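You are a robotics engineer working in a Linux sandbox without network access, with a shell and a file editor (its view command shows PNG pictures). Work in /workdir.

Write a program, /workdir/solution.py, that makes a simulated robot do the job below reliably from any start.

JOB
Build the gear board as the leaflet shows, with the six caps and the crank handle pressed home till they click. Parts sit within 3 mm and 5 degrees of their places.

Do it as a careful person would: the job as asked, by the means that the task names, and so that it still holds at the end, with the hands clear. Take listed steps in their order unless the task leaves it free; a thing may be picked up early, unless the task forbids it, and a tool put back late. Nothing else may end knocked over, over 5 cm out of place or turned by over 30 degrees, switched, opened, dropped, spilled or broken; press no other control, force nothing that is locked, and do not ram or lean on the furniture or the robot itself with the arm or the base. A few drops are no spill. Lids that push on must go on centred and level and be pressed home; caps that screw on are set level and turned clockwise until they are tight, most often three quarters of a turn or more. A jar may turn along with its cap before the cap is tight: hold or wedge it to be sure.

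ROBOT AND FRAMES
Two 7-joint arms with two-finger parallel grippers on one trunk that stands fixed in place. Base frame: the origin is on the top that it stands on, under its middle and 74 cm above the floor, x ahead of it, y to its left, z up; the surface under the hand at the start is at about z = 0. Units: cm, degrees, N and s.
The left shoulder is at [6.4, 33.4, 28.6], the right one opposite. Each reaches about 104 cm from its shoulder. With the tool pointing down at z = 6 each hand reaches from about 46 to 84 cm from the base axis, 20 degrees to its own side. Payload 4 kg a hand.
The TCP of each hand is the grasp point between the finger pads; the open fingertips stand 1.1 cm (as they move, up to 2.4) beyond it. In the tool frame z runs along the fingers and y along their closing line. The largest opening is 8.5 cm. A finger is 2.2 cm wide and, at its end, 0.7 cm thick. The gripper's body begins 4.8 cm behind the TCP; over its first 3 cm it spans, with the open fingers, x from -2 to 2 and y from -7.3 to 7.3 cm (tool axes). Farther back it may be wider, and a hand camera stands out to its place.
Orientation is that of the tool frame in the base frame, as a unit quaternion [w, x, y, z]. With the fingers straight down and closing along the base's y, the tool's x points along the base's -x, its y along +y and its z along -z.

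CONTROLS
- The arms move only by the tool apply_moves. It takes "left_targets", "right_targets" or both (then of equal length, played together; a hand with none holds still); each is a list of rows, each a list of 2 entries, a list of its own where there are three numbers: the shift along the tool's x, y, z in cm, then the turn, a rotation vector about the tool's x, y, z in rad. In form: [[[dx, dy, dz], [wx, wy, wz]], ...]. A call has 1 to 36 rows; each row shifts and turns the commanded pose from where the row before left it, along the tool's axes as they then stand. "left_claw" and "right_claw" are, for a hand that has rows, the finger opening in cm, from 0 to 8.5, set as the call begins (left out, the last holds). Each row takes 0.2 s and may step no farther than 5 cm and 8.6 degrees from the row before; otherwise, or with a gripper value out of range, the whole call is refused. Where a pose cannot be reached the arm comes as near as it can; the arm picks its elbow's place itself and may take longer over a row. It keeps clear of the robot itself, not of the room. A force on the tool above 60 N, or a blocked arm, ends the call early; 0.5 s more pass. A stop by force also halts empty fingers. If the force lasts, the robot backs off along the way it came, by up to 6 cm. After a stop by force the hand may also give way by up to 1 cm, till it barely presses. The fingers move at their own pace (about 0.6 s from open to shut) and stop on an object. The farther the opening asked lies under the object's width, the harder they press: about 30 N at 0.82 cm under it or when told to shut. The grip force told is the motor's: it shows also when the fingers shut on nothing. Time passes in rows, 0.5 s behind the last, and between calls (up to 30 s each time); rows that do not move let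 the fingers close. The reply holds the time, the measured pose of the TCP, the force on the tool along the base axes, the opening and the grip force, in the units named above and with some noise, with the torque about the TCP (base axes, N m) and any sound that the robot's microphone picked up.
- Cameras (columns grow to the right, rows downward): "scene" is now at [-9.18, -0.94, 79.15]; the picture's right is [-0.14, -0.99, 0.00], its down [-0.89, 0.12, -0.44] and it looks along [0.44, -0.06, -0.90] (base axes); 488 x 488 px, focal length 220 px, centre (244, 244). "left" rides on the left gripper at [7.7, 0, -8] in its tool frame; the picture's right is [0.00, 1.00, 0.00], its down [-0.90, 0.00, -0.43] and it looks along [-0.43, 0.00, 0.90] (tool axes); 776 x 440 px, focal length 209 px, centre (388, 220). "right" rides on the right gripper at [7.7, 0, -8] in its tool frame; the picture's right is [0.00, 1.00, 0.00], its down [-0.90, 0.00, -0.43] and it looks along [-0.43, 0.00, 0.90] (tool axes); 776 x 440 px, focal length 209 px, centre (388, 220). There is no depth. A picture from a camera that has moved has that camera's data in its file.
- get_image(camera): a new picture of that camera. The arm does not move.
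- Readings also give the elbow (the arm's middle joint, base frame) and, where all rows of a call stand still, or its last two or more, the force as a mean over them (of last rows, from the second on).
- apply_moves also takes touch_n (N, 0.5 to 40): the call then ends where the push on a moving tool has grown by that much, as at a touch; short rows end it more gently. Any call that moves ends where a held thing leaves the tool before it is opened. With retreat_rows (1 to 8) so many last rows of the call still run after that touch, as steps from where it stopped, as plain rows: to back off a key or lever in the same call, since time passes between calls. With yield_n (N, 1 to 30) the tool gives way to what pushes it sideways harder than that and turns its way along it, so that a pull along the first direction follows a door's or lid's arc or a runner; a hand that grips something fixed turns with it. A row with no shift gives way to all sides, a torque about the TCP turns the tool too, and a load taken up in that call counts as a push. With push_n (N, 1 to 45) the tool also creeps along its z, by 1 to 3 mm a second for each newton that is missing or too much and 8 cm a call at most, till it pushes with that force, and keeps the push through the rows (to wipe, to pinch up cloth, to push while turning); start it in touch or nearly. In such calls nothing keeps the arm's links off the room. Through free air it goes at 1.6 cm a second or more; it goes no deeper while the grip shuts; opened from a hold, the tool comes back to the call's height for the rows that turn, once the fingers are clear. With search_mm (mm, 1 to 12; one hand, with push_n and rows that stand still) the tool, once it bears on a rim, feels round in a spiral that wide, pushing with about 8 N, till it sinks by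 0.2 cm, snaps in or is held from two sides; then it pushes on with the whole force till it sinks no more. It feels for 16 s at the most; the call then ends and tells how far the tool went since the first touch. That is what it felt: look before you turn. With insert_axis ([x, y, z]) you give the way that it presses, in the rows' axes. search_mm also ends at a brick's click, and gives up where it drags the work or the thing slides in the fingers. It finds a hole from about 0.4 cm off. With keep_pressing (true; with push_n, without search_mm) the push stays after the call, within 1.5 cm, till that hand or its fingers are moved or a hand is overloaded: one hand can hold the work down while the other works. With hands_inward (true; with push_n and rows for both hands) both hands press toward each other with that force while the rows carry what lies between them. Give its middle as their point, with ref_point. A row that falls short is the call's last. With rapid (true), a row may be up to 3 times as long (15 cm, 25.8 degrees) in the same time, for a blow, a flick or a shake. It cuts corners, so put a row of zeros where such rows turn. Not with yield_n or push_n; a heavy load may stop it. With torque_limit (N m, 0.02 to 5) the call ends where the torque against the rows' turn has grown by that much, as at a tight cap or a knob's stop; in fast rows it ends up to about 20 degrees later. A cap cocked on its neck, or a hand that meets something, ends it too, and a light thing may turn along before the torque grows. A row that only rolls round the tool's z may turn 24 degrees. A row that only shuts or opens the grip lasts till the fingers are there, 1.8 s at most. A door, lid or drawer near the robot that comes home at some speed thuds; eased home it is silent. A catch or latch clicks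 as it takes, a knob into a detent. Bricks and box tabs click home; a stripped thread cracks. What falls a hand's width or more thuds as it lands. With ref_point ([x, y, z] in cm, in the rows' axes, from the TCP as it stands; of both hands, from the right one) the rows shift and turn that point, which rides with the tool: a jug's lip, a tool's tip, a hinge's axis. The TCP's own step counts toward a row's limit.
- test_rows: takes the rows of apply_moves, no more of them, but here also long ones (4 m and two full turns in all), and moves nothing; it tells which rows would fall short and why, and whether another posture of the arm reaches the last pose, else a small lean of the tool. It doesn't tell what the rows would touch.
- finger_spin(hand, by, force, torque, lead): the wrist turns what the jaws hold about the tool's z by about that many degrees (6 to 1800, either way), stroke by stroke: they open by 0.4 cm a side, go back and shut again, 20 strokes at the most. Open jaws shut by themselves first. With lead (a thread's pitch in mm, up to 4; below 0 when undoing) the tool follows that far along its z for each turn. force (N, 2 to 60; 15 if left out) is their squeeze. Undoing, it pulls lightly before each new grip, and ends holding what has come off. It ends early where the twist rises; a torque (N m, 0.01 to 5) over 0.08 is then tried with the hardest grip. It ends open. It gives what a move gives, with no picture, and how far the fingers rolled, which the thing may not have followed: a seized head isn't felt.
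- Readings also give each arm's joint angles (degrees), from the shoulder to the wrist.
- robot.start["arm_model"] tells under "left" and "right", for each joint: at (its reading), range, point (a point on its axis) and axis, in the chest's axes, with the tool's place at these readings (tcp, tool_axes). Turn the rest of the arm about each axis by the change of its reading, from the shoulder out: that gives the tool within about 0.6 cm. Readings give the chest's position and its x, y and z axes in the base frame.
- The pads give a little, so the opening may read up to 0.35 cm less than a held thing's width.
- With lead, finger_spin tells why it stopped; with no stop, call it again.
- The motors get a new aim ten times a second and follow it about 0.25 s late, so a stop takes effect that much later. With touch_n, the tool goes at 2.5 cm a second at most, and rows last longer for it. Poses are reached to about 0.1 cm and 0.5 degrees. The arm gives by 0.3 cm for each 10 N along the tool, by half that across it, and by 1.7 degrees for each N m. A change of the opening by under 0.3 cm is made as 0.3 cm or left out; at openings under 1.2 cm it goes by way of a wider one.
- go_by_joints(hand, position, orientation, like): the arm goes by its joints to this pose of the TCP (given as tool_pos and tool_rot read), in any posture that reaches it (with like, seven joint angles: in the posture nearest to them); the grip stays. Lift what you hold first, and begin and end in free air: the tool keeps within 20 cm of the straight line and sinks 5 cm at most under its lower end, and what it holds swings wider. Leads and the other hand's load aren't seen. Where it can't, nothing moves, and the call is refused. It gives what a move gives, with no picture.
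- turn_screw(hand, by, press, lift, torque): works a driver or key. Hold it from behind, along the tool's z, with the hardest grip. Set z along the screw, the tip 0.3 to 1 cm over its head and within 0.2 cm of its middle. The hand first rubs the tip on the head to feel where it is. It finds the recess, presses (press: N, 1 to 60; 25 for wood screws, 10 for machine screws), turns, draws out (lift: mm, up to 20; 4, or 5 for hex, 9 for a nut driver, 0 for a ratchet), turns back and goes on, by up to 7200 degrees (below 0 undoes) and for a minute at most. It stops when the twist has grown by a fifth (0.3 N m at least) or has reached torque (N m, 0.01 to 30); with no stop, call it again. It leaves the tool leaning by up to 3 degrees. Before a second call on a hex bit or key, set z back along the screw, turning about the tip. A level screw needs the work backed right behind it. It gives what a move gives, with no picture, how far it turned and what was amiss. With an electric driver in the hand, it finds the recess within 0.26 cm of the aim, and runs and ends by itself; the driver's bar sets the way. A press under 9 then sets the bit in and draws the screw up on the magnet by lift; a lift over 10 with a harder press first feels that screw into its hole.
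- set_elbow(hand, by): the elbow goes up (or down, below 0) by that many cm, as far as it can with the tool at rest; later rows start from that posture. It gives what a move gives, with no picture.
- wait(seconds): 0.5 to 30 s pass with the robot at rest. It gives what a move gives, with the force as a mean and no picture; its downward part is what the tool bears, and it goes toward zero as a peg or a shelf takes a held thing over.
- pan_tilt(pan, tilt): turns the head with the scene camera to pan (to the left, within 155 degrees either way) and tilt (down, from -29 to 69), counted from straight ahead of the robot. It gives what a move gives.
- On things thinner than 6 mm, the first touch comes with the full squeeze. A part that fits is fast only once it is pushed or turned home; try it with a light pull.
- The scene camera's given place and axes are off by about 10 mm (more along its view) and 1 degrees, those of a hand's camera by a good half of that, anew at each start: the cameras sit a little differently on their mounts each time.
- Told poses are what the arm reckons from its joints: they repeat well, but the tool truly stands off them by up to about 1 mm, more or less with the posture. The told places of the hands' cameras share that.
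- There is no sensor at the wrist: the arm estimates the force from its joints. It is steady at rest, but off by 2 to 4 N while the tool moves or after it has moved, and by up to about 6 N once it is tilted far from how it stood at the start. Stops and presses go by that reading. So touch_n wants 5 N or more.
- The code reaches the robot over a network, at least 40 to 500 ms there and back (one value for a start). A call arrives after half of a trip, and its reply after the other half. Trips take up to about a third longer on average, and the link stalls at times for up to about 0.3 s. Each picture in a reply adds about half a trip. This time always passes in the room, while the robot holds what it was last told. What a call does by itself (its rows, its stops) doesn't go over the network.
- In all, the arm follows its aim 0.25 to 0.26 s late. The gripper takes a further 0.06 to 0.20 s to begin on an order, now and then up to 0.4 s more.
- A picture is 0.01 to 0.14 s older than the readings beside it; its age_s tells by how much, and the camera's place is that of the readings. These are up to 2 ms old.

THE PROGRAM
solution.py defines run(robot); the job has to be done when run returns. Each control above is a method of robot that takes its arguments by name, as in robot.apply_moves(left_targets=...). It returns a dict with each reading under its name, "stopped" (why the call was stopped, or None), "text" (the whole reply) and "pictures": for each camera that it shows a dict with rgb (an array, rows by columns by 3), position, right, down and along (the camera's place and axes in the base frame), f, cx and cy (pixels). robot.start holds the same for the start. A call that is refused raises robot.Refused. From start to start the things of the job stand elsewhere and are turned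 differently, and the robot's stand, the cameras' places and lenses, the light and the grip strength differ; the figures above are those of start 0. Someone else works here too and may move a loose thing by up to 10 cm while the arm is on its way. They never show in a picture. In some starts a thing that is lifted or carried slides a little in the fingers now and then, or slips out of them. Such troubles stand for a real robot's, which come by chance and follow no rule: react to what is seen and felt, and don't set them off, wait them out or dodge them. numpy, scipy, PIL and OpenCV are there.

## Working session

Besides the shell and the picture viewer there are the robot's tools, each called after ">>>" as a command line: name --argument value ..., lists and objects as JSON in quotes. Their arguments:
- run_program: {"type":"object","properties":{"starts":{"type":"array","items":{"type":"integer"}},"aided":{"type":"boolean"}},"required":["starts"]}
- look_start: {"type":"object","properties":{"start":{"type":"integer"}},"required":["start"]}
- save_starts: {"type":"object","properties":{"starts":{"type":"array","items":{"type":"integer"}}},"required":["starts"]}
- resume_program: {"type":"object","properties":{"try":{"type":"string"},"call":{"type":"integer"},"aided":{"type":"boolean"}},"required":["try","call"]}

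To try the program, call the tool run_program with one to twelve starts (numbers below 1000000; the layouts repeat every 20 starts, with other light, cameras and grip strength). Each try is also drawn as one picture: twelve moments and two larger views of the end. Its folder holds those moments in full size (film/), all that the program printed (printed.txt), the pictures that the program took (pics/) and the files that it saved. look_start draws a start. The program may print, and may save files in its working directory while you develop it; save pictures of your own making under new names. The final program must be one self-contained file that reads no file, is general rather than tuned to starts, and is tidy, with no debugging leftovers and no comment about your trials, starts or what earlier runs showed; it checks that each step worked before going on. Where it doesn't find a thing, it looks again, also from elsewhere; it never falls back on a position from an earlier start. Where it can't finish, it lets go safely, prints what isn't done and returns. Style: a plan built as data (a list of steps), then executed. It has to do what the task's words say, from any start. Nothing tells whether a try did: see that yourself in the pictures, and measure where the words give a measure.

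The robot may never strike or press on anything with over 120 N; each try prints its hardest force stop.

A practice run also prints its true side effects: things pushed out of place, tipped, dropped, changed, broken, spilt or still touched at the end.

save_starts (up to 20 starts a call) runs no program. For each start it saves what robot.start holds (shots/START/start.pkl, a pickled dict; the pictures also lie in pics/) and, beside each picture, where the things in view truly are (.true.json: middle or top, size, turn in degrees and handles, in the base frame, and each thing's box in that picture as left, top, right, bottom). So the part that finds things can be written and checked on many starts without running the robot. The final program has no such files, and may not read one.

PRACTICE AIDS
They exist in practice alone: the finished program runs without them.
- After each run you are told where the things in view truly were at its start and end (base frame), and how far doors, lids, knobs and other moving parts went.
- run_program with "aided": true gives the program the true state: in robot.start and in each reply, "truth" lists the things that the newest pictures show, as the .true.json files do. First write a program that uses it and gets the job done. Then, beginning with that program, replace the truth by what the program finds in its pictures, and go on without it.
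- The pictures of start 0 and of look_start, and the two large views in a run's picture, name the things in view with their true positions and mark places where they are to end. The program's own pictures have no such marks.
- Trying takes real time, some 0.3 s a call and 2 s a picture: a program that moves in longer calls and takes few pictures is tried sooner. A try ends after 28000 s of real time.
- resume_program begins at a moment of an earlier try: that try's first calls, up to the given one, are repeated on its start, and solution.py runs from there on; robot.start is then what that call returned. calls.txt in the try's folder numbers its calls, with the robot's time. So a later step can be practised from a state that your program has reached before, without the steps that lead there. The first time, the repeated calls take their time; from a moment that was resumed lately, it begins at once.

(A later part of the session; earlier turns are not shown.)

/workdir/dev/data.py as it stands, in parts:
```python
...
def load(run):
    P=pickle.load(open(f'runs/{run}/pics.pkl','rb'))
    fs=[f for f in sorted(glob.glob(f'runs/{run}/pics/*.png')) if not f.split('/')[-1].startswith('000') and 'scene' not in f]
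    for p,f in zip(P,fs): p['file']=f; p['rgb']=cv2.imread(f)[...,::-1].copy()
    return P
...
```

```bash
cd /workdir && head -c 14000 runs/008_start0/printed.txt
```

```text
[18 35] calib left 0.9 [ 7.81  0.45 -7.59] [29.89 -9.86 -0.02] 0.03
[33 70] calib right 0.9 [ 7.48 -0.1  -7.31] [29.98 -9.88  0.1 ] 0.03
[35 79] survey [ 29.99 -39.88] ['gre 39,-34,0.4,0', 'pur 26,-34,0.4,0', 'cap 24,-41,0.4,0', 'cap 35,-47,0.4,0', 'cap 29,-47,0.4,0', 'cap 24,-47,0.4,0', 'cap 29,-42,0.4,0', 'cap 35,-42,0.4,0', 'cra 40,-47,0.4,0']
[38 86] survey [29.96 20.12] ['gre 39,-34,0.4,0', 'pur 26,-34,0.4,0', 'cap 24,-41,0.4,0', 'cap 35,-47,0.4,0', 'cap 29,-47,0.4,0', 'cap 24,-47,0.4,0', 'cap 29,-42,0.4,0', 'cap 35,-42,0.4,0', 'cra 40,-47,0.4,0', 'blu 37,19,0.4,0', 'yel 36,30,0.4,0', 'red 25,16,0.4,0', 'ora 24,28,0.4,0']
[45 101] TOOK blue gear left [ 34. -25. -24. 108.  15.   0.] -> [ 40. -56. -22.  34.  15.   0.] 2.52 err [-0.15 -0.04  0.  ] -0.5 tilt 0
[49 109]   aim held [-0.02  0.01  0.04] rot [ 0.   0.1 -0. ] m 1.00 board m 0.92 n 169 d [-0.07  0.05] z -0.02 err [-0.1   0.06 -0.08] 0.3 tilt 0
[53 120]   insert [,0.09,-0.04,3.85] 5[,0.02,-0.01,-0.02]
[57 125]   placed blue gear [-0.01  0.03  0.03] -0.4 err [-0.1   0.05  0.02] -0.4 tilt 0 False
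[64 139] TOOK yellow gear left [ 30.  -6. -24.  38.  15.   0.] -> [ 45. -55. -22. 183.  15.   0.] 2.47 err [-0.11 -0.03  0.  ] -0.6 tilt 0
[68 149]   aim held [ 0.    0.03 -0.  ] rot [ 0.  -0.5 -0.8] m 0.77 board m 0.92 n 283 d [ 0.01 -0.02] z 0.01 err [-0.07 -0.04  0.03] 0.7 tilt 0
[73 161]   insert [,0.01,-0.02,3.8,] 5x[,0.03,-0.05,0.01]
[78 167]   placed yellow gear [ 0.04  0.01 -0.03] 4.7 err [-0.02  0.07 -0.04] 0.1 tilt 0 False
[86 184] TOOK green gear right [ 33.  -2. -24.  45.  15.   0.] -> [ 34.  46. -22.  38.  15.   0.] 2.52 err [ 0.03 -0.06  0.  ] -0.3 tilt 0
[90 191]   aim held [-0.06 -0.01  0.1 ] rot [-0.3 -0.3 -0.2] m 0.94 board m 0.90 n 202 d [ 0.08 -0.03] z -0.01 err [-0.03  0.02 -0.1 ] 0.0 tilt 0
[94 202]   insert [-0.01,-0.02,3.82] 5[,0.04,0.03,-0.06]
[98 207]   placed green gear [0.05 0.03 0.04] -0.1 err [-0.04  0.07  0.03] -0.1 tilt 0 False
[106 224] TOOK red gear right [ 53.  69. -24.  41.  15.   0.] -> [ 34.  36. -22.  66.  15.   0.] 2.52 err [0.01 0.03 0.  ] -0.5 tilt 0
[110 230]   aim held [-0.06 -0.    0.08] rot [ 0.4 -1.   0. ] m 0.82 board m 0.80 n 164 d [ 0.02 -0.03] z 0.01 err [ 0.04 -0.03 -0.05] -0.2 tilt 0
[114 242]   insert [,0.03,-0.02,3.84] 5[-0.03,0.,,-0.05]
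[118 247]   placed red gear [-0.02 -0.04 -0.06] -0.4 err [-0.04 -0.04 -0.07] 0.3 tilt 0 False
[127 273] TOOK purple gear left [ 70. -73. -24. 157.  20.  -0.] -> [ 54. -64. -22.  78.  20.  -0.] 2.47 err [-0.05 -0.02  0.  ] 0.6 tilt 0
[131 280]   aim held [ 0.    0.03 -0.05] rot [-0.1 -0.5 -0. ] m 0.90 board m 0.90 n 247 d [-0.1   0.05] z -0.03 err [-0.12  0.06  0.05] 0.5 tilt 0
[135 291]   insert [,0.05,-0.01,3.83] 5[0.,,0.03,0.15]
[139 296]   placed purple gear [0.   0.03 0.12] -1.2 err [-0.14  0.1   0.11] 0.4 tilt 0 False
[149 325] TOOK orange gear right [ 63.  74. -24. 147.  15.   0.] -> [ 25.  30. -22.  35.  15.   0.] 2.52 err [-0.01 -0.05  0.  ] -0.5 tilt 0
[153 335]   aim held [-0.03 -0.03  0.08] rot [ 0.3 -0.3  0.3] m 0.19 board m 0.88 n 111 d [ 0.09 -0.06] z -0.03 err [ 0.02  0.01 -0.05] -0.7 tilt 0
[157 347]   insert [,0.03,-0.06,3.81] 5[,0.01,0.02,-0.06]
[161 351]   placed orange gear [-0.03  0.02  0.08] 0.8 err [-0.07  0.01  0.07] 0.3 tilt 0 False
[168 365] TOOK cap of the blue gear right [ 25. -20. -26.  44.  15.  -0.] -> [ 40.  57. -21.  39.  15.  -0.] 2.16 err [-0.04 -0.08  0.  ] 0.0 tilt 0
[172 373]   aim held [-0.07 -0.02  0.13] rot [-0.  -1.2  0. ] m 0.41 board m 0.87 n 189 d [-0.04  0.02] z -0.05 err [ 0.02  0.03 -0.17] 0.0 tilt 0
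[176 379]   insert [-0.06,-0.05,1.13] 5[,0.05,-0.02,0.06]
[180 384]   placed cap of the blue gear [-0.01 -0.04  0.16] 0.0 err [-0.06 -0.03  0.06] 0.0 tilt 0 False
[185 394]    ! ['heard: snap']
[187 397]   press right 8:6.72 14:6.67 True
[194 412] TOOK cap of the yellow gear right [ 20. -25. -25.  37.  25.  -0.] -> [ 39.  48. -21.  36.  25.  -0.] 2.21 err [-0.02  0.01  0.  ] 0.0 tilt 0
[198 420]   aim held [0.01 0.05 0.07] rot [-0.1 -2.2 -0. ] m 0.71 board m 0.88 n 239 d [0.02 0.01] z -0.00 err [-0.05 -0.06 -0.02] 0.0 tilt 0
[203 428]   insert [-0.01,0.05,1.07] 5[-0.,,-0.01,0.52] 8[-0.02,-0.,,0.51]
[205 429]   aim held [-0.07 -0.03  0.07] rot [-0.  -2.5 -0. ] m 0.58 board m 0.86 n 244 d [0.01 0.05] z -0.03 err [ 0.    0.   -0.19] 0.0 tilt 2
[209 436]   insert [-0.06,0.05,1.02] 5[-0.01,-0.07,0.06]
[213 440]   placed cap of the yellow gear None False
fit cap of the yellow gear: the cap of the yellow gear is not on its seat
[218 456] survey [32.86  1.21] ['cap 35,-47,0.4,0', 'cap 29,-47,0.4,0', 'cap 24,-47,0.4,0', 'cap 35,-42,0.4,0', 'cra 40,-47,0.4,0']
[226 473] TOOK cap of the yellow gear right [ 30. -16. -25.  40.  15.  -0.] -> [ 39.  48. -21.  36.  15.  -0.] 2.16 err [-0.04 -0.02  0.  ] 0.0 tilt 0
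[230 481]   aim held [-0.02  0.01  0.04] rot [ 0.  -1.8  0. ] m 0.26 board m 0.96 n 193 d [-0.   -0.01] z -0.03 err [ 0.04 -0.06 -0.07] 0.0 tilt 0
[234 486]    ! ['heard: snap']
[237 491]   insert [0.08,0.05,1.59] 5[0.06,0.04,1.14] 8[,0.06,-0.01,1.17] 9[,0.06,-0.01,1.16] 10[0.06,0.05,1.15]
[239 492]   aim held [-0.14  0.03 -0.08] rot [0.1 1.9 0. ] m 0.36 board m 0.95 n 189 d [-0.03  0.  ] z -0.02 err [ 0.03  0.21 -0.38] 0.0 tilt 3
[244 498]   insert [0.02,0.04,1.24] 5[0.01,0.03,1.25] 8[0.03,0.04,1.24]
[246 499]   aim held [ 0.    0.   -0.01] rot [0.1 0.3 0. ] m 0.29 board m 0.94 n 185 d [0.01 0.02] z -0.02 err [-0.02  0.23 -0.35] 0.0 tilt 2
[252 507]   insert [-0.02,0.05,1.22] 5[-0.02,0.06,1.22] 8[-0.01,0.06,1.22] 9[0.,,0.07,1.22]
[254 508]   aim held [-0.   -0.01  0.01] rot [0.1 0.4 0. ] m 0.71 board m 0.95 n 189 d [ 0.01 -0.01] z -0.03 err [-0.01  0.21 -0.38] 0.0 tilt 1
[260 516]   insert [-0.05,-0.,,1.21] 5[-0.04,-0.,,1.21] 8[-0.02,0.01,1.2,] 9[0.,,0.01,1.19]
[262 516]   aim held [ 0.09  0.02 -0.09] rot [0.1 0.5 0. ] m 0.41 board m 0.89 n 185 d [0.02 0.01] z -0.02 err [ 0.    0.13 -0.31] 0.0 tilt 1
[268 525]   insert [0.1,0.04,1.26] 5[0.11,0.04,1.26] 8[0.13,0.05,1.25] 9[0.13,0.05,1.26]
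[270 526]   aim held [ 0.05  0.01 -0.05] rot [ 0.1 -0.   0. ] m 0.73 board m 0.91 n 191 d [-0.01 -0.03] z -0.01 err [-0.03  0.12 -0.21] 0.0 tilt 1
[277 535]   insert [0.04,0.02,1.34] 5[,0.06,-0.,,1.34] 8[0.03,0.01,1.34] 9[,0.05,-0.,,1.34] 10[0.05,0.01,1.34]
[279 536]   aim held [-0.04 -0.03  0.05] rot [ 0.1 -0.3  0. ] m 0.33 board m 0.94 n 193 d [-0.04 -0.  ] z -0.01 err [-0.02  0.11 -0.31] 0.0 tilt 2
[285 544]   insert [0.03,0.07,1.32] 5[0.03,0.08,1.32] 8[0.04,0.07,1.32] 9[0.04,0.03,1.32]
[287 545]   aim held [-0.08  0.01  0.06] rot [ 0.2 -0.2  0. ] m 0.73 board m 0.94 n 187 d [ 0.02 -0.01] z -0.02 err [ 0.01  0.13 -0.29] 0.0 tilt 2
[292 552]   insert [-0.05,0.02,1.21] 5[-0.04,0.02,1.21] 8[-0.03,0.02,1.2,]
fit cap of the yellow gear: the cap of the yellow gear does not go on
[302 574] survey [ 35.09 -41.79] ['cap 24,-47,0.4,0', 'cap 35,-47,0.4,0', 'cap 29,-47,0.4,0', 'cap 35,-42,0.4,0', 'cra 40,-47,0.4,0']
[309 586] TOOK cap of the yellow gear right [ 30. -17. -25.  53.  15.   0.] -> [ 39.  48. -21.  37.  15.   0.] 2.21 err [-0.04  0.09  0.  ] 0.0 tilt 0
[313 594]   aim held [-0.02  0.05  0.08] rot [ 0.  -1.3  0. ] m 0.37 board m 0.97 n 191 d [-0.01  0.02] z 0.00 err [-0.04  0.04 -0.09] 0.0 tilt 0
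[320 604]   insert [,0.04,-0.01,1.46] 5[0.03,0.,,1.43] 8[-0.02,0.02,1.44] 9[-0.02,0.02,1.44] 10[-0.01,0.02,1.44]
[322 605]   aim held [-0.02 -0.03  0.03] rot [-0.  -1.6 -0. ] m 0.27 board m 0.97 n 193 d [-0.02 -0.03] z -0.01 err [-0.01 -0.01 -0.15] 0.0 tilt 1
[329 614]   insert [-0.01,0.03,1.42] 5[0.03,0.07,1.4,] 8[0.03,0.02,1.4,] 9[0.04,0.03,1.4,] 10[0.05,0.05,1.39]
[331 615]   aim held [-0.08 -0.02  0.04] rot [ 0.  -1.9  0. ] m 0.38 board m 0.95 n 200 d [0.01 0.05] z -0.03 err [ 0.02 -0.01 -0.23] 0.0 tilt 1
[338 625]   insert [,0.02,-0.03,1.38] 5[,0.01,-0.05,1.3,] 8[-0.04,-0.06,1.31] 9[-0.02,-0.06,1.3,] 10[-0.,,-0.06,1.28]
[340 626]   aim held [-0.17  0.02  0.03] rot [0.  2.9 0. ] m 0.32 board m 0.95 n 208 d [ 0.02 -0.02] z -0.01 err [ 0.06  0.25 -0.37] 0.0 tilt 4
[345 632]   insert [0.03,0.01,1.26] 5[,0.02,-0.,,1.22] 8[0.03,0.03,1.21]
[347 634]   aim held [ 0.08 -0.    0.05] rot [-0. -1. -0.] m 0.44 board m 0.95 n 194 d [-0.02  0.01] z -0.03 err [ 0.02  0.16 -0.41] 0.0 tilt 3
[353 641]   insert [-0.03,-0.,,1.22] 5[-0.04,-0.01,1.22] 8[-0.02,-0.,,1.22] 9[-0.02,-0.,,1.22]
[355 642]   aim held [ 0.02 -0.02 -0.01] rot [ 0.1 -1.2  0. ] m 0.36 board m 0.93 n 197 d [0.02 0.01] z -0.01 err [ 0.02  0.14 -0.39] 0.0 tilt 2
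[360 648]   insert [0.,,0.,,1.19] 5[-0.01,0.,,1.19] 8[-0.01,0.,,1.18]
[362 649]   aim held [-0.05 -0.    0.04] rot [-0.  -1.5 -0. ] m 0.36 board m 0.94 n 203 d [ 0.01 -0.01] z -0.01 err [ 0.09  0.17 -0.44] 0.0 tilt 1
[367 656]   insert [-0.01,-0.,,1.16] 5[-0.,,0.01,1.16] 8[-0.,,0.02,1.16]
[369 657]   aim held [ 0.03 -0.   -0.05] rot [-0.  -2.3 -0. ] m 0.49 board m 0.94 n 218 d [-0.04 -0.02] z -0.02 err [ 0.    0.07 -0.42] 0.0 tilt 0
[374 663]   insert [,0.05,-0.05,1.17] 5[,0.03,-0.03,1.19] 8[,0.04,-0.02,1.18]
fit cap of the yellow gear: the cap of the yellow gear does not go on
[384 685] survey [ 35.33 -41.64] ['cap 24,-47,0.4,0', 'cap 35,-48,0.4,0', 'cap 29,-47,0.4,0', 'cap 35,-42,0.4,0', 'cra 40,-47,0.4,0']
[391 698] TOOK cap of the yellow gear right [ 30. -17. -25.  41.  15.  -0.] -> [ 39.  48. -21.  36.  15.  -0.] 2.16 err [ 0.02 -0.02  0.  ] 0.0 tilt 0
[395 705]   aim held [0.   0.03 0.02] rot [ 0.  -1.3  0. ] m 0.38 board m 0.96 n 192 d [0.03 0.02] z -0.03 err [ 0.01  0.03 -0.02] 0.0 tilt 0
[400 712]   insert [-0.01,-0.,,1.5,] 5[-0.02,-0.,,1.5,] 8[0.,,0.01,1.49]
[402 713]   aim held [-0.11  0.02  0.08] rot [-0.1  0.3 -0. ] m 0.39 board m 0.95 n 191 d [-0.01 -0.01] z -0.02 err [-0.07  0.05 -0.19] 0.0 tilt 2
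[409 722]   insert [0.,,0.04,1.42] 5[0.02,0.03,1.41] 8[-0.01,0.05,1.41] 9[0.01,0.05,1.41] 10[0.,,0.05,1.41]
[411 724]   aim held [-0.03 -0.01  0.03] rot [-0.1 -0.7 -0. ] m 0.39 board m 0.95 n 191 d [0.03 0.01] z -0.02 err [ 0.04  0.04 -0.17] 0.0 tilt 1
[417 732]   insert [0.,,0.03,1.42] 5[-0.03,0.02,1.39] 8[-0.01,0.02,1.39] 9[-0.01,0.03,1.39]
[419 732]   aim held [ 0.02 -0.06  0.02] rot [-0.1 -0.8 -0. ] m 0.33 board m 0.97 n 192 d [-0.01 -0.01] z -0.01 err [ 0.   -0.02 -0.25] 0.0 tilt 0
[426 742]   insert [-0.,,0.02,1.37] 5[0.03,0.04,1.36] 8[0.02,0.01,1.35] 9[0.04,0.,,1.33] 10[0.05,0.01,1.33]
[428 743]   aim held [-0.06  0.06  0.01] rot [ 0.   1.3 -0. ] m 0.27 board m 0.94 n 193 d [-0.02  0.01] z -0.01 err [-0.02  0.14 -0.21] 0.0 tilt 2
[433 749]   insert [0.03,0.04,1.34] 5[0.03,0.01,1.33] 8[0.05,0.04,1.31]
[435 750]   aim held [-0.01  0.02 -0.02] rot [ 0.1 -0.4  0. ] m 0.27 board m 0.95 n 187 d [ 0.03 -0.02] z -0.00 err [-0.    0.15 -0.25] 0.0 tilt 0
[440 757]   insert [0.01,0.02,1.34] 5[0.01,0.03,1.34] 8[0.01,0.03,1.34]
[442 758]   aim held [-0.02 -0.03  0.04] rot [ 0.1 -0.1  0. ] m 0.38 board m 0.95 n 190 d [-0.02 -0.02] z 0.00 err [-0.02  0.12 -0.25] 0.0 tilt 1
[447 764]   insert [0.04,0.03,1.3,] 5[0.03,0.04,1.3,] 8[0.02,0.05,1.3,]
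[449 765]   aim held [-0.08 -0.03  0.07] rot [ 0. -1.  0.] m 0.37 board m 0.93 n 196 d [-0.01  0.05] z 0.00 err [ 0.02  0.17 -0.34] 0.0 tilt 1
[454 772]   insert [0.02,0.03,1.19] 5[0.03,0.05,1.15] 8[0.04,0.08,1.14]
fit cap of the yellow gear: the cap of the yellow gear does not go on
[464 793] survey [ 35.01 -41.8 ] ['cap 24,-47,0.4,0', 'cap 35,-47,0.4,0', 'cap 29,-47,0.4,0', 'cap 35,-42,0.4,0', 'cra 40,-47,0.4,0']
[471 806] TOOK cap of the yellow gear right [ 30. -17. -25.  52.  15.   0.] -> [ 39.  48. -21.  36.  15.   0.] 2.16 err [ 0.11 -0.09  0.  ] 0.0 tilt 0
[475 813]   aim held [ 0.03 -0.01  0.05] rot [ 0.1 -2.   0. ] m 0.78 board m 0.95 n 190 d [ 0.04 -0.01] z -0.03 err [ 0.02  0.01 -0.06] 0.0 tilt 0
[480 820]   insert [0.02,0.03,1.53] 5[0.02,0.03,1.44] 8[0.02,0.06,1.44]
[482 821]   aim held [-0.05  0.03 -0.02] rot [ 0.1 -0.6  0. ] m 0.71 board m 0.98 n 200 d [-0.01  0.02] z -0.01 err [-0.01  0.07 -0.11] 0.0 tilt 3
[489 831]   insert [,0.05,-0.11,1.4,] 5[,0.03,-0.07,1.37] 8[,0.,,-0.04,1.35] 9[,0.01,-0.03,1.35] 10[,0.02,-0.03,1.34]
[491 832]   aim held [-0.01 -0.03  0.02] rot [ 0.  -1.6  0. ] m 0.29 board m 0.97 n 195 d [ 0.01 -0.01] z -0.00 err [ 0.02  0.07 -0.15] 0.0 tilt 2
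[498 842]   insert [0.04,0.05,1.36] 5[,0.03,-0.03,1.32] 8[-0.02,-0.01,1.33] 9[-0.01,0.01,1.33] 10[-0.,,0.01,1.32]
[500 843]   aim held [-0.09  0.    0.07] rot [ 0.  -2.8 -0. ] m 0.37 board m 0.95 n 208 d [-0.01  0.01] z -0.03 err [ 0.01  0.05 -0.29] 0.0 tilt 3
[506 851]   insert [,0.05,-0.01,1.29] 5[,0.04,-0.03,1.25] 8[0.05,0.01,1.24] 9[0.06,0.01,1.24]
[508 852]   aim held [-0.02  0.   -0.03] rot [-0.1 -2.1 -0. ] m 0.50 board m 0.92 n 211 d [-0.02  0.  ] z -0.03 err [-0.05  0.06 -0.32] 0.0 tilt 3
[515 861]   insert [0.02,0.01,1.32] 5[-0.01,0.,,1.34] 8[-0.07,0.,,1.34] 9[-0.05,0.01,1.33] 10[-0.04,0.,,1.31]
[517 862]   aim held [ 0.    0.02 -0.03] rot [ 0.1 -0.7  0. ] m 0.42 board m 0.88 n 228 d [ 0.   -0.02] z -0.03 err [-0.01 -0.   -0.27] 0.0 tilt 3
[523 870]   insert [0.02,0.07,1.3,] 5[0.03,0.07,1.29] 8[0.03,0.07,1.28] 9[0.03,0.07,1.28]
[525 872]   aim held [-0.03 -0.04  0.05] rot [ 0.1 -0.5  0. ] m 0.82 board m 0.88 n 234 d [0.01 0.  ] z -0.02 err [-0.03  0.02 -0.37] 0.0 tilt 3
[530 878]   insert [,0.03,-0.01,1.27] 5[0.03,0.,,1.27] 8[0.02,0.01,1.27]
[532 879]   aim held [-0.08  0.1   0.01] rot [0.2 0.6 0.1] m 0.37 board m 0.88 n 242 d [0.01 0.  ] z -0.01 err [-0.11  0.13 -0.43] 0.0 tilt 3
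[537 886]   insert [0.03,0.03,1.16] 5[0.04,0.04,1.16] 8[0.04,0.04,1.14]
fit cap of the yellow gear: the cap of the yellow gear does not go on
[547 908] survey [ 35.27 -41.61] ['cap 24,-47,0.4,0', 'cap 35,-47,0.4,0', 'cap 29,-47,0.4,0', 'cap 35,-42,0.4,0', 'cra 40,-47,0.4,0']
[554 920] TOOK cap of the yellow gear right [ 30. -17. -25.  53.  15.  -0.] -> [ 39.  48. -21.  36.  15.  -0.] 2.13 err [ 0.01 -0.03  0.  ] 0.0 tilt 0
[558 927]   aim held [-0.04  0.03  0.1 ] rot [ 0.  -0.8  0. ] m 0.44 board m 0.97 n 193 d [-0.    0.01] z -0.02 err [ 0.03  0.1  -0.08] 0.0 tilt 0
[564 936]   insert [0.03,0.05,1.4,] 5[0.03,0.06,1.41] 8[0.02,0.03,1.4,] 9[0.02,0.03,1.4,]
[566 937] 
```

View /workdir/runs/008_start0/film.png

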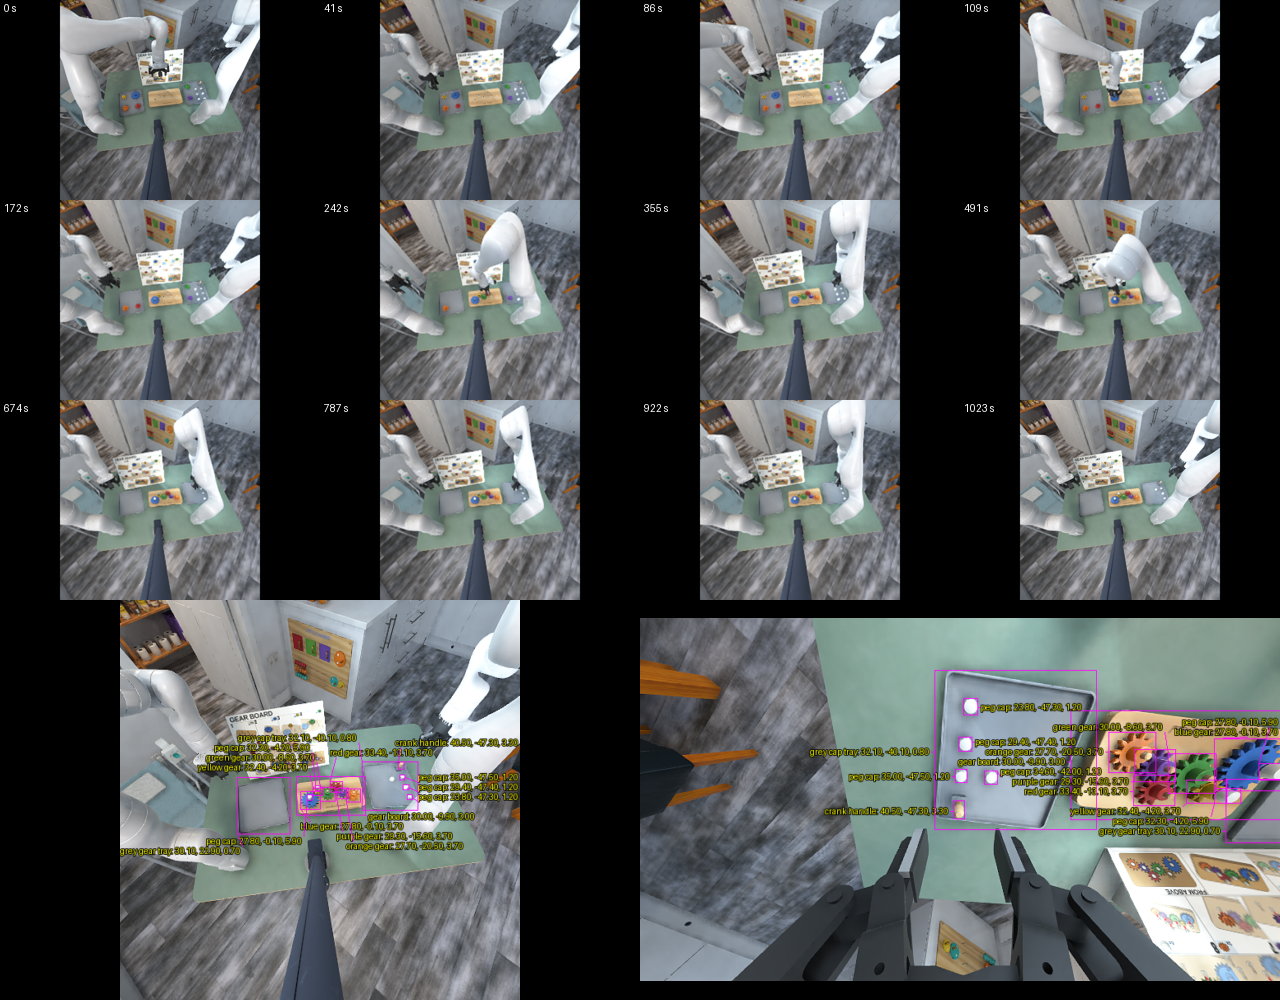

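```bash
cd /workdir && ls runs/008_start0/film runs/008_start0/pics | head -80; sed -n 118,160p runs/008_start0/calls.txt | cut -c1-220; cat dev/mont.py
```

```text
runs/008_start0/film:
00_0s.png
01_41s.png
02_86s.png
03_109s.png
04_172s.png
05_242s.png
06_355s.png
07_491s.png
08_674s.png
09_787s.png
10_922s.png
11_1023s.png

runs/008_start0/pics:
000_left.json
000_left.png
000_right.json
000_right.png
000_scene.json
000_scene.png
003_scene.json
003_scene.png
007_left.json
007_left.png
009_left.json
009_left.png
012_left.json
012_left.png
014_left.json
014_left.png
017_left.json
017_left.png
019_left.json
019_left.png
022_left.json
022_left.png
027_right.json
027_right.png
029_right.json
029_right.png
032_right.json
032_right.png
034_right.json
034_right.png
037_right.json
037_right.png
039_right.json
039_right.png
042_right.json
042_right.png
045_right.json
045_right.png
049_left.json
049_left.png
052_left.json
052_left.png
056_left.json
056_left.png
064_left.json
064_left.png
073_left.json
073_left.png
076_left.json
076_left.png
079_left.json
079_left.png
087_left.json
087_left.png
098_left.json
098_left.png
102_right.json
102_right.png
105_right.json
105_right.png
112_right.json
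112_right.png
122_right.json
122_right.png
125_right.json
118 246.6 s get_image
119 253.9 s apply_moves
120 261.7 s apply_moves
121 263.5 s apply_moves
122 263.6 s get_image
123 265.4 s apply_moves
124 268.4 s apply_moves
125 268.5 s get_image
126 271.0 s apply_moves
127 272.6 s apply_moves
128 274.4 s apply_moves
129 278.6 s apply_moves
130 279.6 s apply_moves
131 279.7 s get_image
132 281.2 s apply_moves
133 282.4 s apply_moves
134 283.4 s apply_moves
135 290.8 s apply_moves
136 292.6 s apply_moves
137 294.2 s apply_moves
138 295.8 s apply_moves
139 295.9 s get_image
140 304.1 s apply_moves
141 305.5 s apply_moves
142 313.3 s apply_moves
143 316.3 s apply_moves
144 316.4 s get_image
145 318.2 s apply_moves
146 321.2 s apply_moves
147 321.3 s get_image
148 323.8 s apply_moves
149 325.4 s apply_moves
150 327.2 s apply_moves
151 334.4 s apply_moves
152 335.4 s apply_moves
153 335.4 s get_image
154 336.8 s apply_moves
155 338.0 s apply_moves
156 339.0 s apply_moves
157 346.8 s apply_moves
158 348.1 s apply_moves
159 349.7 s apply_moves
160 351.3 s apply_moves
import sys,pickle,numpy as np,cv2
d=sys.argv[1]; names=sys.argv[2].split(','); box=eval(sys.argv[3]) if len(sys.argv)>3 else (0,0,776,440); z=float(sys.argv[4]) if len(sys.argv)>4 else 1; nc=int(sys.argv[5]) if len(sys.argv)>5 else 3
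ims=[]
for n in names:
    im=cv2.imread(f'{d}/{n}')[...,::-1] if n.endswith('png') else pickle.load(open(f'{d}/{n}.pkl','rb'))['rgb']
    im=cv2.resize(np.ascontiguousarray(im[box[1]:box[3],box[0]:box[2]]),None,fx=z,fy=z,interpolation=cv2.INTER_CUBIC); cv2.putText(im,n,(4,16),0,.6,(255,0,255),2); ims.append(im)
while len(ims)%nc: ims.append(ims[0]*0)
cv2.imwrite('dev/a.png',np.vstack([np.hstack(ims[i:i+nc]) for i in range(0,len(ims),nc)])[...,::-1])
```

```bash
cd /workdir && ls runs/008_start0/pics | grep png | sed -n 30,50p; python3 - <<'E'
import pickle,numpy as np
np.set_printoptions(precision=1,suppress=True,linewidth=200)
L=pickle.load(open('runs/008_start0/log.pkl','rb'))
for i,(n,kw,r) in enumerate(L[:200]):
    t=[t for t in r.get('truth',[]) if t['name']=='leaflet']
    if t and n=='get_image' or 117<i<153: print(i,n,r.get('time_s'),t and (t[0]['centre'],t[0]['yaw']), r.get('left_tool_pos'), r.get('right_tool_pos'), r.get('left_ft_force'), r.get('right_ft_force'))
E
```

```text
105_right.png
112_right.png
122_right.png
125_right.png
129_right.png
136_right.png
145_right.png
150_left.png
153_left.png
160_left.png
169_left.png
175_right.png
178_right.png
185_right.png
193_right.png
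196_right.png
199_right.png
205_right.png
214_right.png
224_right.png
227_right.png
3 get_image None ([57.0, -9.9, 13.3], -90.0) None None None None
6 get_image None ([57.0, -9.9, 13.3], -90.0) None None None None
8 get_image None ([57.0, -9.9, 13.3], -90.0) None None None None
10 get_image None ([57.0, -9.9, 13.3], -90.0) None None None None
12 get_image None ([57.0, -9.9, 13.3], -90.0) None None None None
16 get_image None ([57.0, -9.9, 13.3], -90.0) None None None None
18 get_image None ([57.0, -9.9, 13.3], -90.0) None None None None
21 get_image None ([57.0, -9.9, 13.3], -90.0) None None None None
23 get_image None ([57.0, -9.9, 13.3], -90.0) None None None None
25 get_image None ([57.0, -9.9, 13.3], -90.0) None None None None
27 get_image None ([57.0, -9.9, 13.3], -90.0) None None None None
29 get_image None ([57.0, -9.9, 13.3], -90.0) None None None None
31 get_image None ([57.0, -9.9, 13.3], -90.0) None None None None
33 get_image None ([57.0, -9.9, 13.3], -90.0) None None None None
57 get_image None ([57.0, -9.9, 13.3], -90.0) None None None None
68 get_image None ([57.0, -9.9, 13.3], -90.0) None None None None
90 get_image None ([57.0, -9.9, 13.3], -90.0) None None None None
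98 get_image None ([57.0, -9.9, 13.3], -90.0) None None None None
104 get_image None ([57.0, -9.9, 13.3], -90.0) None None None None
110 get_image None ([57.0, -9.9, 13.3], -90.0) None None None None
118 get_image None ([57.0, -9.9, 13.3], -90.0) None None None None
119 apply_moves 253.9 [] [32.94, 48.33, 24.01] [32.9, -65.89, 24.05] [-1.6, 0.7, -0.6] [0.6, 0.6, 0.0]
120 apply_moves 261.7 ([57.0, -9.9, 13.3], -90.0) [31.0, -26.18, 11.97] [32.91, -65.88, 24.05] [-0.1, 0.9, -2.9] [0.6, 0.7, -0.2]
121 apply_moves 263.5 ([57.0, -9.9, 13.3], -90.0) [27.17, -29.14, 11.42] [32.91, -65.88, 24.05] [-1.0, 1.7, -2.1] [0.7, 0.6, -0.1]
122 get_image None ([57.0, -9.9, 13.3], -90.0) None None None None
123 apply_moves 265.4 ([57.0, -9.9, 13.3], -90.0) [26.19, -33.52, 11.51] [32.91, -65.88, 24.05] [-1.2, 1.1, -1.2] [0.4, 0.6, -0.1]
124 apply_moves 268.4 ([57.0, -9.9, 13.3], -90.0) [26.15, -33.52, 6.12] [32.91, -65.88, 24.05] [-1.3, 1.6, -2.2] [0.6, 0.6, 0.0]
125 get_image None ([57.0, -9.9, 13.3], -90.0) None None None None
126 apply_moves 271.0 ([57.0, -9.9, 13.3], -90.0) [26.15, -33.52, 4.16] [32.91, -65.88, 24.05] [-0.6, 0.9, -1.3] [0.7, 0.7, -0.1]
127 apply_moves 272.6 ([57.0, -9.9, 13.3], -90.0) [26.17, -33.51, 4.27] [32.91, -65.88, 24.05] [-0.6, 1.3, -1.5] [0.6, 0.6, -0.2]
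128 apply_moves 274.4 ([57.0, -9.9, 13.3], -90.0) [26.18, -33.46, 11.48] [32.91, -65.88, 24.05] [-0.9, 1.3, -3.9] [0.6, 0.7, 0.0]
129 apply_moves 278.6 ([57.0, -9.9, 13.3], -90.0) [29.57, -15.58, 11.42] [32.91, -65.87, 24.05] [-0.4, 0.0, -1.8] [0.7, 0.7, -0.2]
130 apply_moves 279.6 ([57.0, -9.9, 13.3], -90.0) [29.59, -15.6, 11.17] [32.91, -65.88, 24.05] [-0.1, -0.4, -1.0] [0.7, 0.6, 0.0]
131 get_image None ([57.0, -9.9, 13.3], -90.0) None None None None
132 apply_moves 281.2 ([57.0, -9.9, 13.3], -90.0) [29.46, -15.64, 10.54] [32.91, -65.88, 24.05] [0.1, 0.8, -1.9] [0.7, 0.4, -0.2]
133 apply_moves 282.4 ([57.0, -9.9, 13.3], -90.0) [29.45, -15.59, 10.2] [32.91, -65.88, 24.05] [0.2, -0.2, -1.1] [0.6, 0.6, -0.1]
134 apply_moves 283.4 ([57.0, -9.9, 13.3], -90.0) [29.54, -15.6, 9.99] [32.91, -65.88, 24.05] [0.5, 0.7, -1.4] [0.7, 0.6, -0.1]
135 apply_moves 290.8 ([57.0, -9.9, 13.3], -90.0) [29.49, -15.56, 6.31] [32.91, -65.88, 24.05] [-0.7, 0.7, 0.0] [0.6, 0.6, -0.2]
136 apply_moves 292.6 ([57.0, -9.9, 13.3], -90.0) [29.49, -15.56, 6.3] [32.91, -65.88, 24.05] [-0.4, 0.7, -0.3] [0.7, 0.5, -0.3]
137 apply_moves 294.2 ([57.0, -9.9, 13.3], -90.0) [29.45, -15.61, 11.53] [32.91, -65.88, 24.05] [1.0, 0.5, -3.1] [0.6, 0.6, -0.2]
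138 apply_moves 295.8 ([57.0, -9.9, 13.3], -90.0) [34.75, -14.77, 11.44] [32.92, -65.88, 24.05] [-0.7, 1.0, -0.9] [0.7, 0.5, -0.3]
139 get_image None ([57.0, -9.9, 13.3], -90.0) None None None None
140 apply_moves 304.1 [] [33.79, 59.23, 23.64] [32.92, -65.87, 24.05] [-1.5, 0.0, -0.2] [0.8, 0.5, -0.3]
141 apply_moves 305.5 [] [32.74, 59.83, 23.83] [32.91, -65.87, 24.05] [-0.4, -0.6, 0.3] [0.6, 0.8, -0.4]
142 apply_moves 313.3 ([56.3, 9.4, 13.3], -85.0) [32.75, 59.83, 23.83] [35.33, 15.46, 13.33] [-0.4, -0.6, 0.3] [0.0, -0.8, 1.6]
143 apply_moves 316.3 ([56.3, 9.4, 13.3], -85.0) [32.75, 59.82, 23.83] [19.94, 24.3, 11.58] [-0.4, -0.6, 0.3] [-0.5, -1.1, 1.3]
144 get_image None ([56.3, 9.4, 13.3], -85.0) None None None None
145 apply_moves 318.2 ([56.3, 9.4, 13.3], -85.0) [32.76, 59.83, 23.83] [23.95, 27.75, 11.59] [-0.4, -0.5, 0.3] [-0.2, -0.1, 2.2]
146 apply_moves 321.2 ([56.3, 9.4, 13.3], -85.0) [32.75, 59.82, 23.83] [23.97, 27.7, 6.24] [-0.4, -0.5, 0.2] [-0.6, 0.2, 0.3]
147 get_image None ([56.3, 9.4, 13.3], -85.0) None None None None
148 apply_moves 323.8 ([56.3, 9.4, 13.3], -85.0) [32.75, 59.82, 23.83] [23.93, 27.77, 4.3] [-0.4, -0.6, 0.3] [-0.9, -1.0, 1.3]
149 apply_moves 325.4 ([56.3, 9.4, 13.3], -85.0) [32.75, 59.82, 23.83] [23.94, 27.76, 4.35] [-0.4, -0.5, 0.3] [-0.5, -0.9, 1.7]
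150 apply_moves 327.2 ([56.3, 9.4, 13.3], -85.0) [32.75, 59.82, 23.83] [23.92, 27.77, 11.58] [-0.4, -0.5, 0.3] [-0.2, -0.8, 1.0]
151 apply_moves 334.4 ([56.3, 9.4, 13.3], -85.0) [32.75, 59.82, 23.83] [27.6, -20.34, 11.4] [-0.3, -0.6, 0.4] [-0.4, 0.8, -0.8]
152 apply_moves 335.4 ([56.3, 9.4, 13.3], -85.0) [32.75, 59.82, 23.83] [27.58, -20.35, 11.29] [-0.4, -0.6, 0.3] [-0.7, 0.1, -0.7]
153 get_image None ([56.3, 9.4, 13.3], -85.0) None None None None
161 get_image None ([56.3, 9.4, 13.3], -85.0) None None None None
172 get_image None ([56.3, 9.4, 13.3], -85.0) None None None None
180 get_image None ([56.3, 9.4, 13.3], -85.0) None None None None
198 get_image None ([56.3, 9.4, 13.3], -85.0) None None None None
```

```bash
cd /workdir && head -c 6000 runs/008_start1/printed.txt; python3 - <<'E'
import pickle,numpy as np
np.set_printoptions(precision=1,suppress=True,linewidth=200)
L=pickle.load(open('runs/008_start1/log.pkl','rb'))
print(L[0][2]['arm_model'])
for i in (183,184,185): print(L[i][0],L[i][2]['text'])
for run in ('008_start0','008_start1'):
  L=pickle.load(open(f'runs/{run}/log.pkl','rb'))
  for h in ('left','right'):
    J=np.array([r[h+'_joint angles'] for n,kw,r in L if h+'_joint angles' in r]); print(h,J.min(0),J.max(0))
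E
```

```text
[19 37] calib left 0.9 [ 7.3  -0.16 -8.54] [ 26.44 -20.48   0.04] -0.0
[34 73] calib right 0.9 [ 7.32  0.21 -7.13] [ 26.47 -20.49   0.02] -0.06
[36 82] survey [ 26.43 -50.49] ['gre 36,-45,0.4,0', 'pur 23,-45,0.4,0', 'cap 21,-58,0.4,0', 'cra 38,-58,0.4,0']
[39 89] survey [26.5   9.51] ['gre 36,-45,0.4,0', 'pur 23,-45,0.4,0', 'cap 21,-58,0.4,0', 'cra 38,-58,0.4,0', 'blu 35,5,0.4,0', 'yel 36,16,0.4,0', 'red 23,4,0.4,0', 'ora 23,16,0.3,0']
[46 106] TOOK blue gear left [ 40. -44. -24. 122.  15.   0.] -> [ 48. -67. -22.  45.  15.   0.] 2.52 err [-0.05  0.05  0.  ] -0.1 tilt 0
[50 113]   aim held [-0.01  0.01  0.01] rot [-0.1  0.1 -0.1] m 0.98 board m 0.90 n 136 d [-0.   -0.02] z -0.01 err [-0.03 -0.01 -0.05] -0.0 tilt 0
[54 125]   insert [-0.04,-0.04,3.79] 5[-0.05,-0.03,0.01]
[58 130]   placed blue gear [-0.02 -0.03  0.05] -0.1 err [ 0.05 -0.03  0.04] -0.2 tilt 0 False
[65 145] TOOK yellow gear left [ 34. -29. -24.  55.  15.   0.] -> [ 53. -65. -22. 193.  15.   0.] 2.48 err [-0.03 -0.01 -0.  ] -0.4 tilt 0
[69 155]   aim held [ 0.   -0.    0.06] rot [ 0.3 -0.5 -0.5] m 0.92 board m 0.90 n 253 d [0.02 0.  ] z -0.03 err [ 0.05 -0.03 -0.05] 0.2 tilt 0
[73 167]   insert [0.02,0.05,3.77] 5[,0.02,0.01,-0.03]
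[77 172]   placed yellow gear [0.04 0.03 0.08] 0.8 err [-0.03  0.04  0.07] 0.3 tilt 0 False
[85 189] TOOK green gear right [ 33. -22. -24.  50.  15.  -0.] -> [ 25.  34. -22.  34.  15.  -0.] 2.48 err [-0.08  0.01  0.  ] 0.0 tilt 0
[89 196]   aim held [-0.04  0.01 -0.  ] rot [ 0.  -0.6 -0.2] m 0.96 board m 0.86 n 203 d [0.06 0.03] z -0.01 err [ 0.05 -0.02 -0.01] 0.3 tilt 0
[93 208]   insert [,0.01,-0.07,3.81] 5[-0.05,-0.02,-0.01]
[97 213]   placed green gear [-0.04  0.03  0.08] 0.1 err [-0.03  0.06  0.07] -0.0 tilt 0 False
[106 238] TOOK red gear left [ 34. -59. -24.  44.  15.  -0.] -> [ 61. -67. -22. 194.  15.  -0.] 2.41 err [-0.01 -0.02  0.  ] -0.0 tilt 0
[110 248]   aim held [ 0.01  0.02 -0.01] rot [0.  0.1 0.1] m 0.88 board m 0.92 n 171 d [-0.04 -0.02] z -0.04 err [-0.01 -0.05  0.03] 0.3 tilt 0
[114 260]   insert [-0.05,0.08,3.76] 5[-0.02,0.06,0.07]
[118 265]   placed red gear [-0.02  0.05  0.2 ] -0.1 err [0.03 0.05 0.19] 0.4 tilt 0 False
[126 283] TOOK purple gear right [ 21. -34. -24.  39.  25.   0.] -> [ 21.  20. -22.  34.  25.   0.] 2.52 err [ 0.02 -0.07  0.  ] -0.2 tilt 0
[130 289]   aim held [ 0.03  0.   -0.06] rot [ 0.2 -1.1  0.1] m 0.81 board m 0.88 n 144 d [ 0.01 -0.  ] z -0.03 err [ 0.06 -0.05  0.11] -0.7 tilt 0
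[134 300]   insert [-0.01,-0.02,3.77] 5[-0.03,-0.03,0.13]
[138 305]   placed purple gear [-0.01 -0.02  0.15] 0.1 err [ 0.04 -0.08  0.14] -0.2 tilt 0 False
[147 330] TOOK orange gear left [ 25. -45. -24.  41.  15.   0.] -> [ 66. -74. -22. 150.  15.   0.] 2.52 err [ 0.01 -0.04  0.  ] -0.0 tilt 0
[149 334]    ! ['left hand out of reach, approached as far as the arm can: row 10 (row 10: joint 1 at its end (1 is at the shoulder); short by 1.2 cm and 2.0 degrees)']
fit orange gear: the left hand fell short of its goal
[158 353] survey [23.74 15.55] ['cap 21,-58,0.4,0', 'cra 38,-58,0.4,0', 'ora 24,16,0.4,0']
[165 365] TOOK orange gear left [ 25. -45. -24.  42.  15.   0.] -> [ 67. -74. -22. 151.  15.   0.] 2.52 err [ 0.02 -0.04  0.  ] 0.2 tilt 0
[167 370]    ! ['left hand out of reach, approached as far as the arm can: row 10 (row 10: joint 1 at its end (1 is at the shoulder); short by 1.4 cm and 2.0 degrees)']
fit orange gear: the left hand fell short of its goal
[176 388] survey [23.67 15.54] ['cap 21,-58,0.4,0', 'cra 38,-58,0.4,0', 'ora 24,15,0.4,0']
[183 400] TOOK orange gear left [ 25. -45. -24.  42.  15.  -0.] -> [ 66. -74. -22. 150.  15.  -0.] 2.52 err [-0.01  0.06  0.  ] -0.1 tilt 0
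[185 405]    ! ['left hand out of reach, approached as far as the arm can: row 10 (row 10: joint 1 at its end (1 is at the shoulder); short by 1.1 cm and 2.0 degrees)']
fit orange gear: the left hand fell short of its goal
[194 422] survey [23.81 15.56] ['cap 21,-58,0.4,0', 'cra 38,-58,0.4,0', 'ora 24,16,0.4,0']
[201 435] TOOK orange gear left [ 25. -44. -24.  42.  15.  -0.] -> [ 66. -74. -22. 151.  15.  -0.] 2.52 err [-0.02 -0.11  0.  ] -0.0 tilt 0
[203 440]    ! ['left hand out of reach, approached as far as the arm can: row 10 (row 10: joint 1 at its end (1 is at the shoulder); short by 0.8 cm and 1.0 degrees)']
fit orange gear: the left hand fell short of its goal
[212 458] survey [23.84 15.59] ['cap 21,-58,0.4,0', 'cra 38,-58,0.4,0', 'ora 24,16,0.4,0']
[219 470] TOOK orange gear left [ 25. -44. -24.  42.  15.  -0.] -> [ 66. -74. -22. 150.  15.  -0.] 2.52 err [ 0.01 -0.02  0.  ] 0.4 tilt 0
[221 475]    ! ['left hand out of reach, approached as far as the arm can: row 10 (row 10: joint 1 at its end (1 is at the shoulder); short by 0.7 cm and 1.0 degrees)']
fit orange gear: the left hand fell short of its goal
[230 492] survey [23.82 15.59] ['cap 21,-58,0.4,0', 'cra 38,-58,0.4,0', 'ora 24,16,0.4,0']
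[237 505] TOOK orange gear left [ 25. -44. -24.  42.  15.   0.] -> [ 66. -74. -22. 151.  15.   0.] 2.52 err [-0.03 -0.08  0.  ] 0.2 tilt 0
[239 510]    ! ['left hand out of reach, approached as far as the arm can: row 10 (row 10: joint 1 at its end (1 is at the shoulder); short by 0.7 cm and 1.0 degrees)']
fit orange gear: the left hand fell short of its goal
[248 527] survey [23.8 15.6] ['cap 21,-58,0.4,0', 'cra 38,-58,0.4,0', 'ora 24,16,0.4,0']
Stopped: the left hand fell short of its goal
Not done: fit orange gear, mesh orange gear, fit cap of the blue gear, press cap of the blue gear, fit cap of the yellow gear, press cap of the yellow gear, fit cap of the green gear, press cap of the green gear, fit cap of the red gear, press cap of the red gear, fit cap of the purple gear, press cap of the purple gear, fit cap of the orange gear, press cap of the orange gear, fit crank handle, press crank handle, inspect blue gear, inspect yellow gear, inspect green gear, inspect red gear, inspect purple gear, inspect orange gear, inspect cap of the blue gear, inspect cap of the yellow gear, inspect cap of the gr{'left': {'at': [48.94, 23.3, 3.51, 87.24, -1.49, 69.54, 134.76], 'range': [[-175.0, 175.0], [-126.0, 126.0], [-175.0, 175.0], [2.0, 145.0], [-175.0, 175.0], [-117.0, 117.0], [-175.0, 175.0]], 'point': [[6.0, 33.0, -12.83], [6.41, 33.35, 0.0], [12.35, 27.5, 19.33], [17.36, 20.78, 38.63], [30.66, 6.48, 31.32], [37.64, -0.57, 27.61], [37.62, -0.58, 10.86]], 'axis': [[0.0, 0.0, -1.0], [0.7541, 0.6568, 0.0], [0.2598, -0.2983, 0.9185], [0.7157, 0.698, 0.0242], [0.66, -0.6646, -0.3502], [0.7096, 0.7047, -0.0001], [-0.0005, 0.0004, -1.0]], 'slides': [False, False, False, False, False, False, False], 'tcp': [37.61, -0.57, -3.34], 'tool_axes': [[-1.0, -0.0007, 0.0005], [-0.0007, 1.0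, 0.0004], [-0.0005, 0.0004, -1.0]]}, 'right': {'at': [-18.0, 16.82, 23.3, 99.58, -7.28, 65.02, -136.55], 'range': [[-175.0, 175.0], [-126.0, 126.0], [-175.0, 175.0], [2.0, 145.0], [-175.0, 175.0], [-117.0, 117.0], [-175.0, 175.0]], 'point': [[6.0, -33.0, -12.83], [5.83, -33.51, 0.0], [11.43, -36.0, 20.14], [17.63, -37.4, 40.21], [31.76, -49.92, 31.35], [38.74, -56.51, 26.89], [38.77, -56.51, 10.14]], 'axis': [[0.0, 0.0, 1.0], [0.309, 0.9511, 0.0], [-0.2752, 0.0894, -0.9572], [0.6438, 0.7566, -0.1144], [-0.6582, 0.6239, 0.4214], [0.6881, 0.7256, 0.0005], [-0.001, 0.0003, 1.0]], 'slides': [False, False, False, False, False, False, False], 'tcp': [38.78, -56.51, -4.06], 'tool_axes': [[-1.0, 0.0006, -0.001], [0.0006, 1.0, -0.0003], [0.001, -0.0003, -1.0]]}}
apply_moves time_s: 400.1
left_tool_pos: [23.8, 15.42, 4.2]
left_tool_rot: [-0.131, 0.022, 0.991, 0.002]
left_ft_force: [1.0, 1.3, -1.2]
left_mean force: [1.11, 1.49, -1.32]
left_ft_torque: [-0.07, 0.1, 0.04]
left_width: 2.52
left_gripper_force: 40.9
left_joint angles: [164.2, -76.3, 91.7, 132.7, 66.6, 73.9, 69.9]
left_elbow: [45.51, 42.99, 39.21]
right_tool_pos: [29.39, -63.1, 24.01]
right_tool_rot: [-0.002, 0.147, 0.989, -0.001]
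right_ft_force: [-0.4, 2.4, -0.6]
right_mean force: [-0.51, 2.5, -0.66]
right_ft_torque: [-0.34, 0.0, -0.06]
right_width: 4.52
right_gripper_force: 0.0
right_joint angles: [-1.1, 24.9, 71.8, 104.8, -25.1, 69.0, -116.2]
right_elbow: [24.2, -34.28, 66.49]
left joints allow a turn about the tool's z of: [120.0, -280.0]
chest position: [-0.0, -0.0, 28.57]
chest axes: [[1.0, 0.0, 0.0], [0.0, 1.0, 0.0], [0.0, 0.0, 1.0]]
head pan, tilt: [-27.4, 54.9]
apply_moves time_s: 402.0
left_tool_pos: [23.83, 15.44, 11.45]
left_tool_rot: [-0.131, 0.021, 0.991, 0.003]
left_ft_force: [2.0, 1.8, -1.8]
left_ft_torque: [-0.25, 0.33, 0.08]
left_width: 2.52
left_gripper_force: 40.8
left_joint angles: [161.8, -69.2, 80.9, 129.0, 53.6, 79.1, 73.4]
left_elbow: [43.51, 44.21, 44.1]
right_tool_pos: [29.39, -63.1, 24.01]
right_tool_rot: [-0.002, 0.147, 0.989, -0.001]
right_ft_force: [-0.5, 2.4, -0.6]
right_ft_torque: [-0.36, -0.02, -0.04]
right_width: 4.52
right_gripper_force: 0.1
right_joint angles: [-1.1, 24.9, 71.8, 104.8, -25.1, 69.0, -116.2]
right_elbow: [24.2, -34.28, 66.49]
left joints allow a turn about the tool's z of: [120.0, -300.0]
chest position: [-0.0, -0.0, 28.57]
chest axes: [[1.0, 0.0, 0.0], [0.0, 1.0, 0.0], [0.0, 0.0, 1.0]]
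head pan, tilt: [-27.4, 54.9]
apply_moves time_s: 404.6
left_tool_pos: [28.69, 1.62, 11.43]
left_tool_rot: [-0.124, -0.202, 0.971, -0.028]
left_ft_force: [2.1, 1.9, -1.6]
left_ft_torque: [-0.1, 0.14, -0.01]
left_width: 2.52
left_gripper_force: 40.9
left_joint angles: [175.5, -66.4, 91.1, 112.0, 56.5, 71.2, 53.9]
left_elbow: [44.29, 34.79, 45.98]
left hand out of reach, approached as far as the arm can: row 10 (row 10: joint 1 at its end (1 is at the shoulder); short by 1.1 cm and 2.0 degrees)
right_tool_pos: [29.39, -63.11, 24.02]
right_tool_rot: [-0.002, 0.147, 0.989, -0.001]
right_ft_force: [-0.5, 2.4, -0.5]
right_ft_torque: [-0.37, -0.01, -0.06]
right_width: 4.52
right_gripper_force: 0.0
right_joint angles: [-1.1, 24.9, 71.8, 104.8, -25.1, 69.0, -116.2]
right_elbow: [24.2, -34.28, 66.49]
left joints allow a turn about the tool's z of: [120.0, -230.0]
chest position: [-0.0, -0.0, 28.57]
chest axes: [[1.0, 0.0, 0.0], [0.0, 1.0, 0.0], [0.0, 0.0, 1.0]]
head pan, tilt: [-27.4, 54.9]
left [-20.   -1.6 -15.7  60.5 -42.   13.6  -2.8] [ 95.6  56.   71.5 129.7   8.3  79.2 159.3]
right [ -20.4    4.8  -50.5   58.   -32.3   12.7 -159.5] [ 85.6  55.   75.2 137.1  31.4  80.9  -1. ]
left [ 18.1 -76.9  -7.5  36.3 -44.7  24.6 -18.6] [175.5  62.7 100.  133.1  66.7  92.9 164.4]
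right [ -35.7    4.9  -43.1   97.8  -30.2   11.1 -165.7] [100.   46.4  76.  139.2  24.2  69.   19.4]
```

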